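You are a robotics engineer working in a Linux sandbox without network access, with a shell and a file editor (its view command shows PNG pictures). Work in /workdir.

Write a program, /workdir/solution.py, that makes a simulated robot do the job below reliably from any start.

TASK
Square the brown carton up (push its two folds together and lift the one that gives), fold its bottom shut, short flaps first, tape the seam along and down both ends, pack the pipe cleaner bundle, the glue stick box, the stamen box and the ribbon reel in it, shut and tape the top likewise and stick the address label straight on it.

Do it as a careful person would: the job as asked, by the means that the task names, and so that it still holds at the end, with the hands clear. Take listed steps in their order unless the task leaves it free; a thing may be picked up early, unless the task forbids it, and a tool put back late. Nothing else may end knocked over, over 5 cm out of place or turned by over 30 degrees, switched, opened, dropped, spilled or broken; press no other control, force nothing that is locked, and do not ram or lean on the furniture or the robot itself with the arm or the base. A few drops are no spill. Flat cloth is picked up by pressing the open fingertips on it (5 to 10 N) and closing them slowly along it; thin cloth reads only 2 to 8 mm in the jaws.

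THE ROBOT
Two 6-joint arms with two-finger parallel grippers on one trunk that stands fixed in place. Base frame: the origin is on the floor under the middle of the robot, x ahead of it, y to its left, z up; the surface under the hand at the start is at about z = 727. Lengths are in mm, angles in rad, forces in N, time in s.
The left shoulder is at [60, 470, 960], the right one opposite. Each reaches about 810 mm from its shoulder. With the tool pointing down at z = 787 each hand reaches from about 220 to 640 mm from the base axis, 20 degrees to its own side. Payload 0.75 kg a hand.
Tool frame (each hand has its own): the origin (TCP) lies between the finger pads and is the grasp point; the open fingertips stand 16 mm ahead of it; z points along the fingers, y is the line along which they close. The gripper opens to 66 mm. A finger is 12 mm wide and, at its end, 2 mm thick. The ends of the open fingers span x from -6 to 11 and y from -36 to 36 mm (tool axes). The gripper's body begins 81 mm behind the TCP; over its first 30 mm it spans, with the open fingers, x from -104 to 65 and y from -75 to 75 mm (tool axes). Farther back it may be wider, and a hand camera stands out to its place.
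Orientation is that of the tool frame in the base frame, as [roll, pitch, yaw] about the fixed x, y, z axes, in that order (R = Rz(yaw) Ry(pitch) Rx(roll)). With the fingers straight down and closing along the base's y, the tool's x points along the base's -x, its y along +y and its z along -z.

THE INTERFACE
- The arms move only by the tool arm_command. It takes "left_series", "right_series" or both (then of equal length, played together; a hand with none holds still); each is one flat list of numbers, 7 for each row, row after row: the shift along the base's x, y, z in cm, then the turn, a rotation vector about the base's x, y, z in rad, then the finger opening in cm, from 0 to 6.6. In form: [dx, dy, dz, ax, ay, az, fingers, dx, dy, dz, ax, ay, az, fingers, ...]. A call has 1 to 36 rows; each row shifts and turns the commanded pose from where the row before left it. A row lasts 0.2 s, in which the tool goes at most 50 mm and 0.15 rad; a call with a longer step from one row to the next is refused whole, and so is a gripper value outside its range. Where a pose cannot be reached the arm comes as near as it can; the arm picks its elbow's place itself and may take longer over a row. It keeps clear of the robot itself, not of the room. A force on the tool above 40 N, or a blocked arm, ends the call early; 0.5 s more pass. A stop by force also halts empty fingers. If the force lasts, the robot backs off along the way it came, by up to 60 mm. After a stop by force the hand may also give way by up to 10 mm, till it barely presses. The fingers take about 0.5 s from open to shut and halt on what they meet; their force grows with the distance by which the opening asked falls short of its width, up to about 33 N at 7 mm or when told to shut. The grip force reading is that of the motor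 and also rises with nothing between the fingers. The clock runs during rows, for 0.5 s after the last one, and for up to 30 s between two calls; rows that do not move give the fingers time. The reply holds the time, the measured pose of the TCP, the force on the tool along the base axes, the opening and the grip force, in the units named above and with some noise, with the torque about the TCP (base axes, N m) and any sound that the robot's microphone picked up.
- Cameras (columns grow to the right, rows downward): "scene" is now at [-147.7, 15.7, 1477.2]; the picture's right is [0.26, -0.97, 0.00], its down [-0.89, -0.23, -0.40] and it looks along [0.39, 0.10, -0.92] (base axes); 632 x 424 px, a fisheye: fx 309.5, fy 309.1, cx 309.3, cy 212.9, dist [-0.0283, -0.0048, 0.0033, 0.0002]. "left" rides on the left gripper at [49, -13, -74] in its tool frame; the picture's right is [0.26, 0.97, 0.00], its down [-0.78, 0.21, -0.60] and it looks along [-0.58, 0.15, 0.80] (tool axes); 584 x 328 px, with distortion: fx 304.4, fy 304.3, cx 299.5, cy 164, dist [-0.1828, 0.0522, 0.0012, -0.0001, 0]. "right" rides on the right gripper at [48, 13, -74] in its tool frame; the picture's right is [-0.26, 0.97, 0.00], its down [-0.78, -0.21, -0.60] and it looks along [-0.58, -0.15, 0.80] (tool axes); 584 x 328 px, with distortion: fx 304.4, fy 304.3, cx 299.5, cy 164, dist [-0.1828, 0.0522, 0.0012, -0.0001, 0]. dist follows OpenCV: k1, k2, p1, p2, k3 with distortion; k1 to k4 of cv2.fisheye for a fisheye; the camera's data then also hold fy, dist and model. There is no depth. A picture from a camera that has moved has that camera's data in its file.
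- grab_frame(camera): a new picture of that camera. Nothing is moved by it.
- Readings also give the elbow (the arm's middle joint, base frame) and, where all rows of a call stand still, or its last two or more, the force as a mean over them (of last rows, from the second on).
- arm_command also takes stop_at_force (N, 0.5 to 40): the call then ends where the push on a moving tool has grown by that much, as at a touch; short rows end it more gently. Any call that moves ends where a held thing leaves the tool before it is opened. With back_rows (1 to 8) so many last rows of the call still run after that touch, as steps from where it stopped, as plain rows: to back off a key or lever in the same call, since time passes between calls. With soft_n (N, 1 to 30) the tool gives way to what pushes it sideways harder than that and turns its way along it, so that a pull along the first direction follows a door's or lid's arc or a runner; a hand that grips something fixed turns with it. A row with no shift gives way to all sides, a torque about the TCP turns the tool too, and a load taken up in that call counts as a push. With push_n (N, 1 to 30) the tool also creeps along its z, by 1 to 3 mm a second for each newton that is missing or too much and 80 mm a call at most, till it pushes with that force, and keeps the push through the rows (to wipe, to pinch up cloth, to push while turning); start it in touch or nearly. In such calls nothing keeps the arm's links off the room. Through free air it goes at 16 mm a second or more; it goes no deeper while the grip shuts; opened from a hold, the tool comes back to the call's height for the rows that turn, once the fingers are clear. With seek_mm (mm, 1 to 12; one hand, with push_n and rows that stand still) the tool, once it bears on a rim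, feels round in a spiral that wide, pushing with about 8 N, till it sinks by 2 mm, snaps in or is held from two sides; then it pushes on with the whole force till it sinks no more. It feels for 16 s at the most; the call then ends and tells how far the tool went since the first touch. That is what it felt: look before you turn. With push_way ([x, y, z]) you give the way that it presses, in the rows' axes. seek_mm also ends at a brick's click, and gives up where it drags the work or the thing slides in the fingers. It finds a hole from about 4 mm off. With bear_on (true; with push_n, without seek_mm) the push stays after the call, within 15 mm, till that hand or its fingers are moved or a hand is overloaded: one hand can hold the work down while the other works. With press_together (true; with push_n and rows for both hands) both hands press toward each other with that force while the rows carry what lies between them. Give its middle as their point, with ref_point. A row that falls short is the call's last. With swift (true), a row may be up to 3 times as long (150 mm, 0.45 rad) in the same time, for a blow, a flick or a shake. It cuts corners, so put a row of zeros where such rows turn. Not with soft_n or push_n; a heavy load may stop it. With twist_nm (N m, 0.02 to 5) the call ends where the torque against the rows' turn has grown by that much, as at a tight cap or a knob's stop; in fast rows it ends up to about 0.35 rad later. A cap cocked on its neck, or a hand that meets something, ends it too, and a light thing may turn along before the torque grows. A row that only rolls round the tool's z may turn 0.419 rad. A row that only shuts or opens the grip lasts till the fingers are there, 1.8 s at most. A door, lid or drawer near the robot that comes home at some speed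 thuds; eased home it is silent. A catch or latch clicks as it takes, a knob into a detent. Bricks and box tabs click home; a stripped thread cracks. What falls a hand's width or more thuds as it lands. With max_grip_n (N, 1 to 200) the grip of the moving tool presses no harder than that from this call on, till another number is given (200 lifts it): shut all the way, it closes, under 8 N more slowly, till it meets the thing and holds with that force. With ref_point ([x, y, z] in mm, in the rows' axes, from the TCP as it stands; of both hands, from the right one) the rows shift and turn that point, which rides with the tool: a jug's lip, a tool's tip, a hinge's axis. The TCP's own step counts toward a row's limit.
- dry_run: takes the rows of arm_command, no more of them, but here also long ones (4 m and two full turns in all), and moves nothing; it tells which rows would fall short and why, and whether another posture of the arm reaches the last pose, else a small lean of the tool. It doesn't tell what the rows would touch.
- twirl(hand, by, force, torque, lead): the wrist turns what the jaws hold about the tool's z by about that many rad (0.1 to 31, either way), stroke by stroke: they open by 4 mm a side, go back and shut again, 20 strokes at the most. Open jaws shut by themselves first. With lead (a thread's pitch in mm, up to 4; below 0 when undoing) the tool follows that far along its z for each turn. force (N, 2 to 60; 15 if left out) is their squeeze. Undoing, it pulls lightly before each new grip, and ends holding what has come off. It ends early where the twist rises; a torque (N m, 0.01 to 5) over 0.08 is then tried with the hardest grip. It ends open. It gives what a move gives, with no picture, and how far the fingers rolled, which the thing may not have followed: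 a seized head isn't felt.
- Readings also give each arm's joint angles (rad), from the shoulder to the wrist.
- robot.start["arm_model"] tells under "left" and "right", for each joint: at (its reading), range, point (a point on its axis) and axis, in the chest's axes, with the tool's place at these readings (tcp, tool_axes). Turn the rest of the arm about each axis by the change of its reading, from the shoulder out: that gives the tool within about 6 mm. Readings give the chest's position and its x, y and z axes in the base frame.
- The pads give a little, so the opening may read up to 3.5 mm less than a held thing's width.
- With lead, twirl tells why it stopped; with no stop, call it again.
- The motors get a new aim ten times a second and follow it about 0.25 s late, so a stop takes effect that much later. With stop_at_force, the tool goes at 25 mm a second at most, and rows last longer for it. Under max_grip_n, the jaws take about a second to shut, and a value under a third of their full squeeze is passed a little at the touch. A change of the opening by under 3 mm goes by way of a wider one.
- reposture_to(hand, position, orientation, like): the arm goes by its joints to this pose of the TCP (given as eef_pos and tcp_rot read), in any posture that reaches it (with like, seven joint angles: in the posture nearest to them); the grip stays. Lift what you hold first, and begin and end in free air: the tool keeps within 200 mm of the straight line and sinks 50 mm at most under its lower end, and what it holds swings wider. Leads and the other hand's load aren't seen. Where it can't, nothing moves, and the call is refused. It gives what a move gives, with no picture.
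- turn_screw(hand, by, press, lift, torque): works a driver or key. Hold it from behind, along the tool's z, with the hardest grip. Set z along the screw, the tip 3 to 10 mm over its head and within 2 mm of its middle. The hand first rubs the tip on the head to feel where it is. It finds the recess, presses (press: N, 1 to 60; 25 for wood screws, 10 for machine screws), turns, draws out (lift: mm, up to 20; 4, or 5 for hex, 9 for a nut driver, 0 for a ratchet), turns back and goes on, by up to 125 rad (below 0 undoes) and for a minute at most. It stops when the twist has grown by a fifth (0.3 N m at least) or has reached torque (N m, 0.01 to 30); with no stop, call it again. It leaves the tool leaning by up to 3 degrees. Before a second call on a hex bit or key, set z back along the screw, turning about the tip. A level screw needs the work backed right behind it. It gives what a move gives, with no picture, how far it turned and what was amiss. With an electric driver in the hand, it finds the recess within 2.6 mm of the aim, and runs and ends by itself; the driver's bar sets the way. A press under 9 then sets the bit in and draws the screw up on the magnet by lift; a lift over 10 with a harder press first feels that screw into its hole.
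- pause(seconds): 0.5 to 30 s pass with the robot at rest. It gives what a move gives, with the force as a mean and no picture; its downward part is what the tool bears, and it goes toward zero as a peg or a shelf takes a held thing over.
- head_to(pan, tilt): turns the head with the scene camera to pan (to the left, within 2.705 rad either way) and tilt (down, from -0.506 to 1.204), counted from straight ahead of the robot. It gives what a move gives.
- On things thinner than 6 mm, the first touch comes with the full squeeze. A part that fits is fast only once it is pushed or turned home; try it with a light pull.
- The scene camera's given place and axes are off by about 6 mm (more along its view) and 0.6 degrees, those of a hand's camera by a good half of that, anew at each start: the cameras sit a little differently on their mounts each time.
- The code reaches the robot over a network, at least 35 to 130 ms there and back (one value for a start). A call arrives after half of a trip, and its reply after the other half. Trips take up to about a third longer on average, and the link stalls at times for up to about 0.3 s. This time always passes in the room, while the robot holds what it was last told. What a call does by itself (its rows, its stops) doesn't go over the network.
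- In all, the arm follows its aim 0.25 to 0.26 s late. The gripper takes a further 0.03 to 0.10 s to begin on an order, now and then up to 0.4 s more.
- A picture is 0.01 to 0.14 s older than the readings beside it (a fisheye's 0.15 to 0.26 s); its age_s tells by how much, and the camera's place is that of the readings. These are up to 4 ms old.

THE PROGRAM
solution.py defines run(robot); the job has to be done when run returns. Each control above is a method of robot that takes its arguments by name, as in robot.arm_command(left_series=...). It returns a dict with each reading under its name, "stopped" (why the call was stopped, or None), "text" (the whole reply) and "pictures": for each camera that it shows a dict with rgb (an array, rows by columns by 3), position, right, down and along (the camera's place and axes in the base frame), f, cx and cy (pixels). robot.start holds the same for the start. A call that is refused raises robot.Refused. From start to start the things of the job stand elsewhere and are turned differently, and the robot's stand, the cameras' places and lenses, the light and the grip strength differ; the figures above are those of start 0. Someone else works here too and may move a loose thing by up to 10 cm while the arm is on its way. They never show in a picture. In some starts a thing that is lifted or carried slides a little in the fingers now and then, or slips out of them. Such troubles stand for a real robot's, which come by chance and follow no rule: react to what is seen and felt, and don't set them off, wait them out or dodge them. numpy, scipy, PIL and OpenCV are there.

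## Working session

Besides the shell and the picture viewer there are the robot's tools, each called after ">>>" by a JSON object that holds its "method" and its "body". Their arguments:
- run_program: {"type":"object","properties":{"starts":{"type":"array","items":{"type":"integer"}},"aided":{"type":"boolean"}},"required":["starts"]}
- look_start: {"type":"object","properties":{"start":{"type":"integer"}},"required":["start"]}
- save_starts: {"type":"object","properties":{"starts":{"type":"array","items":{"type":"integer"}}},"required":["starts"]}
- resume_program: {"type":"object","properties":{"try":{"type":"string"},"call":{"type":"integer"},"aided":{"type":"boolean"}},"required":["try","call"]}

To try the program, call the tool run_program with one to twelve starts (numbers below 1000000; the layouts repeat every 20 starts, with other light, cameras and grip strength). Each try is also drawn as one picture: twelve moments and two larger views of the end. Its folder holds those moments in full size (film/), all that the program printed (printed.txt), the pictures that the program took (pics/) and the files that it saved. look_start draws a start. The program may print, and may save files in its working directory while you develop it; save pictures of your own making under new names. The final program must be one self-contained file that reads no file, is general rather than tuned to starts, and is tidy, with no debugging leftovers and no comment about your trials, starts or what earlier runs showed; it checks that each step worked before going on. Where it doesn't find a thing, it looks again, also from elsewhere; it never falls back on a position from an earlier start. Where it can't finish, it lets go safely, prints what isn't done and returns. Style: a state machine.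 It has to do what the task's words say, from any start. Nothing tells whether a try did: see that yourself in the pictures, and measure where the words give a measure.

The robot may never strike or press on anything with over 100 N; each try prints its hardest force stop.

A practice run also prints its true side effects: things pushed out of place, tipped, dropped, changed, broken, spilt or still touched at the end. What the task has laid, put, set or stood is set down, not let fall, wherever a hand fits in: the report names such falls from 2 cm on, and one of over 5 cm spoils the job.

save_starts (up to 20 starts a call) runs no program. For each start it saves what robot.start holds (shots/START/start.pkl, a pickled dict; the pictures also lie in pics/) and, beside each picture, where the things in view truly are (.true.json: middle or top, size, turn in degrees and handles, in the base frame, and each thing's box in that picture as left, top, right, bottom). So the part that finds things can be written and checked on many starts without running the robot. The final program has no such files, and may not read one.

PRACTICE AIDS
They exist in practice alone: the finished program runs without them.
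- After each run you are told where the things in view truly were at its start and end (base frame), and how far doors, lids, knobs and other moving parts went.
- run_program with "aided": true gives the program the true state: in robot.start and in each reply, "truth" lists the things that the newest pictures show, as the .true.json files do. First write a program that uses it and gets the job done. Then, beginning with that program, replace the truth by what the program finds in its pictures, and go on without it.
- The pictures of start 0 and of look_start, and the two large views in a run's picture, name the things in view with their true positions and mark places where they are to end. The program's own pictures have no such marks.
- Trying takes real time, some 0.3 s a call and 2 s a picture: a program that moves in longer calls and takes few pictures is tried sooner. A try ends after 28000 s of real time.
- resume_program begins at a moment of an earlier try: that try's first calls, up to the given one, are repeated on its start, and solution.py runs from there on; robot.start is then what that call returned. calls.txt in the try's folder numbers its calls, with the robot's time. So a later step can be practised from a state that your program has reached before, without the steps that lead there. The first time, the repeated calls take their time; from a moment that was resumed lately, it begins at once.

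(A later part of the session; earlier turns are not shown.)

```bash
cd /workdir; wc -l dev/src/* dev/*.py
```

```text
   294 dev/src/10_base.py
   219 dev/src/20_rig.py
   256 dev/src/30_things.py
   146 dev/src/35_carton.py
   155 dev/src/40_bench.py
   144 dev/src/45_items.py
   255 dev/src/50_fold.py
   212 dev/src/60_tape.py
   254 dev/src/80_job.py
     3 dev/all.py
    66 dev/base0.py
    57 dev/cal1.py
    33 dev/cal2.py
    23 dev/cal3.py
    24 dev/cal4.py
    18 dev/cal5.py
    14 dev/calall.py
    45 dev/e1.py
    22 dev/e2.py
    22 dev/e3.py
     8 dev/ed.py
    32 dev/harness.py
    10 dev/lay.py
   185 dev/lib.py
    24 dev/mock.py
    23 dev/mock2.py
    63 dev/mock3.py
     8 dev/mock_more.py
    20 dev/mont.py
    58 dev/new.py
    22 dev/ok_label.py
    33 dev/ok_long.py
    27 dev/ok_short.py
    45 dev/ok_square.py
    32 dev/ok_tape.py
    33 dev/ok_turn.py
    10 dev/plat.py
    10 dev/t1.py
     7 dev/t2.py
    18 dev/t3.py
    16 dev/t4.py
     7 dev/t4b.py
     9 dev/t5.py
     6 dev/t6.py
    21 dev/tr.py
    17 dev/truth.py
    68 dev/vis.py
     6 dev/x1.py
    30 dev/x_collect.py
    66 dev/x_job.py
  3176 total
```

```bash
cd /workdir/dev; cat src/10_base.py src/20_rig.py
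```

```text
"""Set up, tape, pack, shut and label a carton with two arms.

The job is a state machine (class Job). Every state looks before it acts and
checks its result; one that fails is tried again a few times. Lengths are in
mm and forces in N. Joint angles are in rad, all other angles in degrees.
"""
import copy
import itertools
import math
from collections import Counter, namedtuple

import cv2
import numpy as np
from scipy.optimize import least_squares
from scipy.spatial.transform import Rotation


class Trouble(Exception):
    """A step did not work."""


class OutOfReach(Trouble):
    """An arm cannot take a pose."""


class Stopped(Trouble):
    """The robot ended a move early."""


# ---------------------------------------------------------------- geometry

X, Y, Z = np.eye(3)
ZERO = np.zeros(3)
Pose = namedtuple("Pose", "p R grip", defaults=(None,))


def vec(*values):
    return np.array(values, float)


def norm(v):
    return float(np.linalg.norm(v))


def unit(v):
    return np.asarray(v, float) / norm(v)


def sin(degrees):
    return math.sin(math.radians(degrees))


def cos(degrees):
    return math.cos(math.radians(degrees))


def rx(a):
    return np.array([[1, 0, 0], [0, cos(a), -sin(a)], [0, sin(a), cos(a)]])


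def ry(a):
    return np.array([[cos(a), 0, sin(a)], [0, 1, 0], [-sin(a), 0, cos(a)]])


def rz(a):
    return np.array([[cos(a), -sin(a), 0], [sin(a), cos(a), 0], [0, 0, 1]])


def rotvec(matrix):
    return Rotation.from_matrix(matrix).as_rotvec()


def rotmat(vector):
    return cv2.Rodrigues(np.array(vector, float))[0]


def orthogonal(columns):
    u, _, v = np.linalg.svd(np.array(columns, float).T)
    return u @ v


def heading_of(v):
    return math.degrees(math.atan2(v[1], v[0]))


def wrap(angle, period=360):
    return (angle + period / 2) % period - period / 2


def at_height(point, z):
    return vec(point[0], point[1], z)


def lattice(*ranges):
    return np.array(list(itertools.product(*ranges)), float)


def aim(heading, pitch, roll=0):
    """Tool axes for fingers that point to a heading, by pitch below level.
    With no roll the hand's camera is underneath and the jaws close sideways."""
    return rz(heading) @ ry(pitch + 90) @ rz(roll)


def reach(point, axes, grip=None, part=(0, 0, 16)):
    """The pose that brings a part of the hand, by default its tip, to a point."""
    return Pose(np.asarray(point, float) - axes @ part, axes, grip)


def carried(pose, start, end):
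    """A pose that rides along with a body from one place to another."""
    turn = end.R @ start.R.T
    return Pose(end.p + turn @ (pose.p - start.p), turn @ pose.R, pose.grip)


def shifted(pose, shift, grip=None):
    return Pose(pose.p + shift, pose.R, pose.grip if grip is None else grip)


# -------------------------------------------------------------------- arms

HANDS = ("left", "right")
SIDE = {"left": 1, "right": -1}
OPEN = 66
UPPER_ARM, FOREARM, HAND, CRANK = 305.94, 300.0, 199.8, 11.247
JOINT_RANGE = np.array([[-3.054, 3.054], [-1.815, 1.222], [0.035, 3.106],
                        [-3.054, 3.054], [-1.833, 2.199], [-3.054, 3.054]])
JOINT_STIFFNESS = vec(43, 265, 227, 78, 37, 10.4) * 1000
JOINT_FRICTION = vec(2.5, 3.7, 6, 3, 4.3, 2.7) / 1000
FRICTION_PER_SAG = vec(0, 0.52, 0.2, 0.2, 0, 0.3)
SAG_PER_LEVER = np.array([[0, 0, 0, 0], [11.6, 13, 0.6, 0], [0, 6, 2, 0],
                          [0, 0, 8, 0], [0, 0, 6.5, 0], [0, 0, 0, -3]]) / 1000
HAND_BODY = np.vstack([lattice((-26, 23), range(-75, 76, 30), (-80, -105)),
                       lattice((65,), (-22, 22), (-72, -110)),
                       lattice((-101,), (-21, 21), (-96,)), lattice((-111,), (-21, 21), (-117, -135)),
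                       lattice((-25, 25), (-28, 28), (-200,))])
FINGER = np.vstack([lattice((-5, 11), (-1, 4), (17,)), lattice((-10, 20), (1, 17), (-20,)),
                    lattice((-15, 29), (3, 27), (-50,)), lattice((-5, 29), (4, 28), (-75,))])
NOTHING = np.zeros((0, 3))


def hand_points(pose, cargo=NOTHING):
    """Points on the outside of a hand, and of what it holds."""
    finger = FINGER + Y * (OPEN if pose.grip is None else pose.grip) / 2
    finger = np.linspace(finger[:-4], finger[4:], 4).reshape(-1, 3)
    return pose.p + np.vstack([finger, finger * (1, -1, 1), HAND_BODY, cargo]) @ pose.R.T


class Arm:
    """One arm's kinematics and calibration, and what it was last told."""

    def __init__(self, name, shoulder):
        side = SIDE[name]
        self.name = name
        self.shoulder = shoulder
        self.signs = vec(-side, 1, 1, -side, 1, -side)
        self.offset = np.zeros(6)        # true joint angles less their readings
        self.mount = None                # the hand camera's pose in the tool frame
        self.readings = np.zeros(6)
        self.drive = np.zeros(6)         # the way each joint last turned, -1 to 1
        self.command, self.goal = None, Pose(ZERO, np.eye(3), OPEN)
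        self.trims = 0
        self.push = ZERO
        self.carry()

    def carry(self, cargo=NOTHING, weight=0.0, middle=ZERO, tip=(0, 0, 16), play=1.0):
        """Set the load: its outline, weight and middle, the point of it that presses,
        and how loosely it rolls in the jaws."""
        self.cargo, self.weight, self.middle = cargo, weight, middle
        self.tip, self.play = vec(*tip), play

    @property
    def loaded(self):
        return len(self.cargo) > 0

    def chain(self, joints):
        """Joint axes, a point on each of them, and the tool's axes."""
        q = np.degrees(joints * self.signs)
        base = rz(q[0])
        elbow = self.shoulder + base @ ry(q[1] + CRANK) @ Z * UPPER_ARM
        fore = base @ ry(q[1] + q[2] - 90)
        wrist = elbow + fore[:, 0] * FOREARM
        hand = fore @ rx(q[3]) @ ry(q[4])
        axes = np.array([Z, base[:, 1], base[:, 1], fore[:, 0], hand[:, 1], hand[:, 0]])
        points = np.array([self.shoulder, self.shoulder, elbow, wrist, wrist, wrist])
        return axes * self.signs[:, None], points, hand @ rx(q[5]) @ ry(90)

    def forward(self, joints):
        _, points, tool = self.chain(joints)
        return Pose(points[-1] + tool[:, 2] * HAND, tool)

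    def stretch(self, pose):
        return norm(pose.p - pose.R[:, 2] * HAND - self.shoulder)

    def inverse(self, pose, near=None):
        """Joint angles for a pose: with the wrist bent forward, or nearest to near."""
        wrist = pose.p - pose.R[:, 2] * HAND - self.shoulder
        span = norm(wrist)
        if not 100 < span < UPPER_ARM + FOREARM - 1:
            raise OutOfReach(f"the {self.name} arm does not reach {pose.p.round()}")
        rise = math.acos((UPPER_ARM**2 + span**2 - FOREARM**2) / (2 * UPPER_ARM * span))
        bend = math.acos((UPPER_ARM**2 + FOREARM**2 - span**2) / (2 * UPPER_ARM * FOREARM))
        swing = heading_of(wrist)
        lift = math.degrees(math.acos(wrist[2] / span) - rise) - CRANK
        elbow = 180 - math.degrees(bend) + CRANK
        m = (rz(swing) @ ry(lift + elbow - 90)).T @ pose.R @ ry(-90)
        ways = [self.signs * [*np.radians([swing, lift, elbow]),
                              math.atan2(s * m[1, 0], -s * m[2, 0]),
                              s * math.acos(np.clip(m[0, 0], -1, 1)),
                              math.atan2(s * m[0, 1], s * m[0, 2])] for s in (1, -1)]
        return ways[0] if near is None else min(ways, key=lambda q: abs(q - near).max())

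    def slack(self, joints):
        read = joints - self.offset
        return min((read - JOINT_RANGE[:, 0]).min(), (JOINT_RANGE[:, 1] - read).min())

    def can_reach(self, *poses, stretch=595):
        return all(110 < self.stretch(pose) < stretch and self.slack(self.inverse(pose)) > 0.06
                   for pose in poses)

    def pose(self):
        return self.forward(self.readings + self.offset)

    def lead(self, joints, drive, push):
        """How far the soft joints have to be told beyond the angles wanted, to
        make up for their sag and friction and for the load, and to push."""
        axes, points, tool = self.chain(joints)
        links = np.array([(points[2] - points[0]) / UPPER_ARM,
                          (points[3] - points[2]) / FOREARM, tool[:, 2], tool[:, 0]])
        levers = np.outer(axes[:, 1], links[:, 0]) - np.outer(axes[:, 0], links[:, 1])
        sag = (levers * SAG_PER_LEVER).sum(1)
        friction = JOINT_FRICTION + abs(sag) * FRICTION_PER_SAG
        tcp = points[-1] + tool[:, 2] * HAND
        torque = (np.cross(axes, tcp + tool @ self.tip - points) @ push
                  + np.cross(axes, tcp + tool @ self.middle - points) @ Z * self.weight)
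        torque[5] *= self.play
        return 0.85 * friction * drive - sag + torque / JOINT_STIFFNESS

    def resync(self):
        """Work out from the readings what the arm is being told."""
        self.push, self.trims, self.goal = ZERO, 0, self.pose()._replace(grip=self.goal.grip)
        self.command = self.forward(self.readings + self.lead(self.readings, self.drive, ZERO))

    def trim(self):
        """After a move through free air, learn from what is left of the way."""
        gain = max(0.3, 0.9 / (1 + self.trims))
        now = self.pose()
        self.trims += 1
        self.command = Pose(self.command.p + gain * (now.p - self.goal.p),
                            rotmat(gain * rotvec(now.R @ self.goal.R.T)) @ self.command.R)

    def row(self, pose, joints, before, push):
        """The row of arm_command that takes the hand one step on, to a true pose."""
        self.drive = np.clip(self.drive + (joints - before) / 0.004, -1, 1)
        told = self.forward(joints - self.offset + self.lead(joints, self.drive, push))
        shift, turn = told.p - self.command.p, rotvec(told.R @ self.command.R.T)
        shift *= 49 / max(49, norm(shift))
        turn *= 0.148 / max(0.148, norm(turn))
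        self.command = Pose(self.command.p + shift, rotmat(turn) @ self.command.R)
        self.goal, self.push = pose, push
        return [float(v) for v in (*shift / 10, *turn, min(pose.grip / 10, 6.6))]

    def points(self, pose):
        """Points on the hand, on what it holds and under the forearm."""
        axes, joints, _ = self.chain(self.inverse(pose))
        forearm = np.linspace(joints[2], joints[3], 8)[2:, None] + np.outer((-28, 28), axes[1]) - 28 * Z
        return np.vstack([hand_points(pose, self.cargo), *forearm])

    def lowest(self, pose):
        return hand_points(pose, self.cargo)[:, 2].min()

    def raised(self, pose, level):
        """A pose lifted till the hand is above a level, and drawn in if that is out of reach."""
        pose = shifted(pose, Z * max(0, level - self.lowest(pose)))
        while self.stretch(pose) > 597:
            pose = shifted(pose, 4 * unit((self.shoulder - pose.p + pose.R[:, 2] * HAND) * (1, 1, 0)))
        return pose

    def swing(self, start, target, count):
        """Poses to a target with the wrist's joints turning evenly and the wrist on a
        straight line, raised where the hand would dip under its two ends."""
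        first, last = self.inverse(start, self.readings), self.inverse(target)
        poses = []
        for share in np.linspace(0, 1, count + 1)[1:]:
            ends = ((1 - share, start), (share, target))
            axes = self.forward(first + share * (last - first)).R
            wrist = sum(k * (end.p - end.R[:, 2] * HAND) for k, end in ends)
            joints = self.inverse(Pose(wrist + axes[:, 2] * HAND, axes))
            joints[3:] = (first + share * (last - first))[3:]
            floor = sum(k * self.lowest(end) for k, end in ends) - 3
            while (self.lowest(pose := self.forward(joints)._replace(grip=target.grip)) < floor
                   and joints[1] > -1.5):
                joints[1] -= 0.01
            poses.append(pose)
        return poses
# ----------------------------------------------------------------- cameras

# Colours as log(red / green), log(blue / green) and log(green / the table's green).
PALETTE = [("brown", 0.2, -0.32, 0.0), ("brown", 0.2, -0.28, -0.7), ("orange", 0.42, -0.78, -0.2),
           ("slate", -0.22, 0.21, -0.4), ("blue", -0.42, 0.34, -0.2), ("blue", -0.8, 0.42, -0.2),
           ("pale", -0.2, 0.16, 0.35), ("lilac", 0.11, 0.24, 0.1), ("pink", 0.27, 0.11, 0.1),
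           ("red", 0.8, 0.1, -0.7), ("white", 0.0, 0.0, 0.5), ("dark", -0.04, 0.04, -0.6),
           ("green", -0.3, -0.15, -0.3)]


class Camera:
    """A picture with the place and the lens of the camera that took it."""

    def __init__(self, picture):
        self.p = vec(*picture["position"])
        self.R = orthogonal([picture["right"], picture["down"], picture["along"]])
        self.given = Pose(self.p, self.R)
        self.focal = vec(picture["f"], picture["fy"])
        self.centre = vec(picture["cx"], picture["cy"])
        self.lens = vec(*picture["dist"])
        self.fisheye = picture["model"] == "fisheye"
        self.rgb = np.asarray(picture["rgb"], np.float32)
        self.clear = np.ones(self.rgb.shape[:2], np.float32)   # 0 where the robot is in the way
        smooth = cv2.GaussianBlur(self.rgb, (0, 0), 0.7)
        self.slopes = np.dstack(np.gradient(smooth[..., ::2], axis=(1, 0)))
        logs = np.log(smooth + 8)
        tint = np.dstack([logs[..., 0] - logs[..., 1], logs[..., 2] - logs[..., 1], logs[..., 1]])
        brown = (abs(tint[..., 0] - 0.2) < 0.13) & (abs(tint[..., 1] + 0.32) < 0.14)
        usual = np.median(tint[brown], axis=0) if brown.mean() > 0.03 else vec(0.2, -0.32, 4.9)
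        self.tint = (tint - usual + PALETTE[0][1:]).astype(np.float32)
        self.classes = np.argmin([((self.tint - entry[1:]) ** 2) @ (1, 1, 0.03)
                                  for entry in PALETTE], axis=0)

    def colour(self, names):
        """1 where the picture has one of these colours, else 0."""
        return np.float32([entry[0] in names.split() for entry in PALETTE])[self.classes] * self.clear

    def placed(self, position, axes):
        other = copy.copy(self)
        other.p, other.R = position, axes
        return other

    def project(self, points):
        v = (np.asarray(points, float) - self.p) @ self.R
        k = self.lens
        if self.fisheye:
            r = np.hypot(v[..., 0], v[..., 1]) + 1e-9
            t = np.arctan2(r, v[..., 2])
            flat = v[..., :2] * (t * np.polyval([*k[::-1], 1], t * t) / r)[..., None]
        else:
            depth = np.maximum(v[..., 2], 0.3 * np.hypot(v[..., 0], v[..., 1]) + 1e-9)
            x, y = v[..., 0] / depth, v[..., 1] / depth
            r2 = x * x + y * y
            scale = 1 + r2 * (k[0] + r2 * (k[1] + r2 * k[4]))
            flat = np.stack([x * scale + 2 * k[2] * x * y + k[3] * (r2 + 2 * x * x),
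                             y * scale + 2 * k[3] * x * y + k[2] * (r2 + 2 * y * y)], -1)
        return flat * self.focal + self.centre

    def hide(self, corners):
        """Mark what a convex body covers in the picture."""
        points = np.linspace(corners[:, None], corners[None], 7).reshape(-1, 3)
        v = (points - self.p) @ self.R
        points = points[v[:, 2] > 0.45 * np.hypot(v[:, 0], v[:, 1])]
        if len(points):
            hull = cv2.convexHull(self.project(points).astype(np.int32))
            cv2.fillConvexPoly(self.clear, hull, 0)
            cv2.polylines(self.clear, [hull], True, 0, 3 if self.fisheye else 21)


def sample(image, pixels):
    """The image's values at any array of pixel positions; zero outside it."""
    pixels = np.asarray(pixels, np.float32)
    count = pixels[..., 0].size
    grid = np.resize(pixels, (count // 1024 + 1, min(count, 1024), 2))
    values = cv2.remap(image, grid, None, cv2.INTER_LINEAR)
    return values.reshape(-1, *image.shape[2:])[:count].reshape(*pixels.shape[:-1],
                                                                *image.shape[2:])


# ------------------------------------------------------------------- robot

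PLATFORM = lattice((-100, 176), (-610, 610), (770, 828))          # the slab that the arms stand on
BALL = np.array([unit(v) for v in itertools.product((-1, 0, 1), repeat=3) if sum(map(abs, v)) % 2])


class Rig:
    """The robot, moved by where its hands truly are."""

    def __init__(self, robot):
        self.robot = robot
        self.reply = robot.start
        self.heard = []
        self.scene_shift, self.scene_turn = ZERO, np.eye(3)
        chest = vec(*self.reply["chest position"]).round()
        self.arms = {hand: Arm(hand, chest + (60, 470 * SIDE[hand], 0)) for hand in HANDS}
        self.take(self.reply)
        for hand, arm in self.arms.items():
            arm.resync()
            camera = Camera(robot.start["pictures"][hand])
            arm.mount = Pose((camera.p - arm.goal.p) @ arm.goal.R, arm.goal.R.T @ camera.R)

    def take(self, reply):
        self.reply = reply
        for hand, arm in self.arms.items():
            arm.readings = np.delete(vec(*reply[hand + "_joint angles"]), 2)
        for line in reply.get("text", "").splitlines():
            if line.startswith("heard:"):
                self.heard += line[6:].replace(",", " ").split()

    def width(self, hand):
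        return self.reply[hand + "_grip_width"]

    def miss(self, hand):
        """From where a hand's tip was sent to where it is."""
        arm = self.arms[hand]
        now = arm.pose()
        return now.p - arm.goal.p + (now.R - arm.goal.R) @ arm.tip

    def move(self, paths, step=35, turn=0.11, rows=1, hold=0, push=None, trim=False, **options):
        """Lead hands through poses on straight lines, by step mm and turn rad a row
        at most. push gives the force that a hand builds up on the way."""
        paths = {hand: [way] if isinstance(way, Pose) else way for hand, way in paths.items()}
        plans = self._divide(paths, step, turn, rows)
        steps = {}
        for hand, plan in plans.items():
            arm = self.arms[hand]
            joints = [arm.inverse(arm.goal, arm.readings)]
            for pose in plan:
                joints.append(arm.inverse(pose, joints[-1]))
                if arm.slack(joints[-1]) < min(0.02, arm.slack(joints[0])):
                    raise OutOfReach(f"the {hand} arm would run into a joint's stop")
            force = (push or {}).get(hand, arm.push)
            forces = np.linspace(arm.push, force, len(plan) + 1)[1:]
            steps[hand] = list(zip(plan, joints[1:], joints, forces))
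            steps[hand] += [(plan[-1], joints[-1], joints[-1], force)] * hold
        for start in range(0, max(map(len, steps.values())), 36):
            series = {hand + "_series": [v for s in some[start:start + 36]
                                         for v in self.arms[hand].row(*s)]
                      for hand, some in steps.items()}
            self.take(self.robot.arm_command(**series, **options))
            if self.reply["stopped"]:
                for hand in paths:
                    self.arms[hand].resync()
                raise Stopped(self.reply["stopped"])
        if trim:
            for hand in paths:
                self.arms[hand].trim()

    def _divide(self, paths, step, turn, rows):
        """One pose a row for each hand, all hands passing their n-th pose together."""
        plans = {hand: [self.arms[hand].goal] for hand in paths}
        for n in range(max(map(len, paths.values()))):
            legs = {hand: (plans[hand][-1], way[min(n, len(way) - 1)])
                    for hand, way in paths.items()}
            count = math.ceil(max(max(rows, norm(b.p - a.p) / step, norm(rotvec(b.R @ a.R.T)) / turn)
                                  for a, b in legs.values()))
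            for hand, (a, b) in legs.items():
                grip = a.grip if b.grip is None else b.grip
                about = rotvec(b.R @ a.R.T)
                plans[hand] += [Pose(a.p + k * (b.p - a.p), rotmat(k * about) @ a.R, grip)
                                for k in np.linspace(0, 1, count + 1)[1:]]
        return {hand: plan[1:] for hand, plan in plans.items()}

    def travel(self, targets, pace=0.125, **options):
        """Bring hands to other postures through free air."""
        arms = {hand: self.arms[hand] for hand in targets}
        count = 1
        for hand, arm in arms.items():
            way = [arm.goal] + arm.swing(arm.goal, targets[hand], 8)
            for a, b in zip(way, way[1:]):
                count = max(count, 8 * norm(rotvec(b.R @ a.R.T)) / pace,
                            8 * norm(b.p - a.p) / (330 * pace))
            change = arm.inverse(targets[hand]) - arm.readings
            count = max(count, abs(change).max() / (1.5 * pace))
        self.move({hand: arm.swing(arm.goal, targets[hand], math.ceil(count))
                   for hand, arm in arms.items()}, step=48, turn=0.145, trim=True, **options)

    def lower(self, hand, pose, force=0):
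        """Bring a hand down on something, slowly at the end, and press on it."""
        self.move({hand: shifted(pose, Z * 10)}, step=16)
        self.move({hand: pose}, rows=4 + round(force / 3), push={hand: -force * Z})

    def release(self, hand, by):
        """Stop pressing, and open the jaws a little."""
        arm = self.arms[hand]
        arm.carry()
        self.move({hand: arm.goal._replace(grip=min(OPEN, self.width(hand) + by))}, hold=3,
                  push={hand: ZERO})

    def back_off(self, hand, distance):
        goal = self.arms[hand].goal
        self.move({hand: shifted(goal, -distance * goal.R[:, 2])}, step=20, push={hand: ZERO})

    def locate(self, name, camera, readings=None):
        """The camera put where it truly was when its arm had these readings."""
        if name == "scene":
            return camera.placed(camera.given.p + self.scene_shift, self.scene_turn @ camera.given.R)
        arm = self.arms[name]
        tool = arm.forward((arm.readings if readings is None else readings) + arm.offset)
        return camera.placed(tool.p + tool.R @ arm.mount.p, tool.R @ arm.mount.R)

    def picture(self, name):
        """A new picture, with the camera where it truly is and the robot masked out."""
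        camera = self.locate(name, Camera(self.robot.grab_frame(camera=name)["pictures"][name]))
        for y in np.linspace(-0.9, 0.9, 10):
            camera.hide(PLATFORM * (1, 0.1, 1) + Y * y * PLATFORM[-1, 1])
        for hand, arm in self.arms.items():
            tool = arm.pose()
            for side in (1, -1):
                finger = (FINGER + Y * self.width(hand) / 2) * (1, side, 1)
                camera.hide(tool.p + finger @ tool.R.T)
            if hand != name:
                camera.hide(tool.p + HAND_BODY @ tool.R.T)
                joints = arm.chain(arm.readings + arm.offset)[1]
                for ends in (joints[1:3], joints[2:4]):
                    camera.hide((ends[:, None] + 42 * BALL).reshape(-1, 3))
        return camera
```

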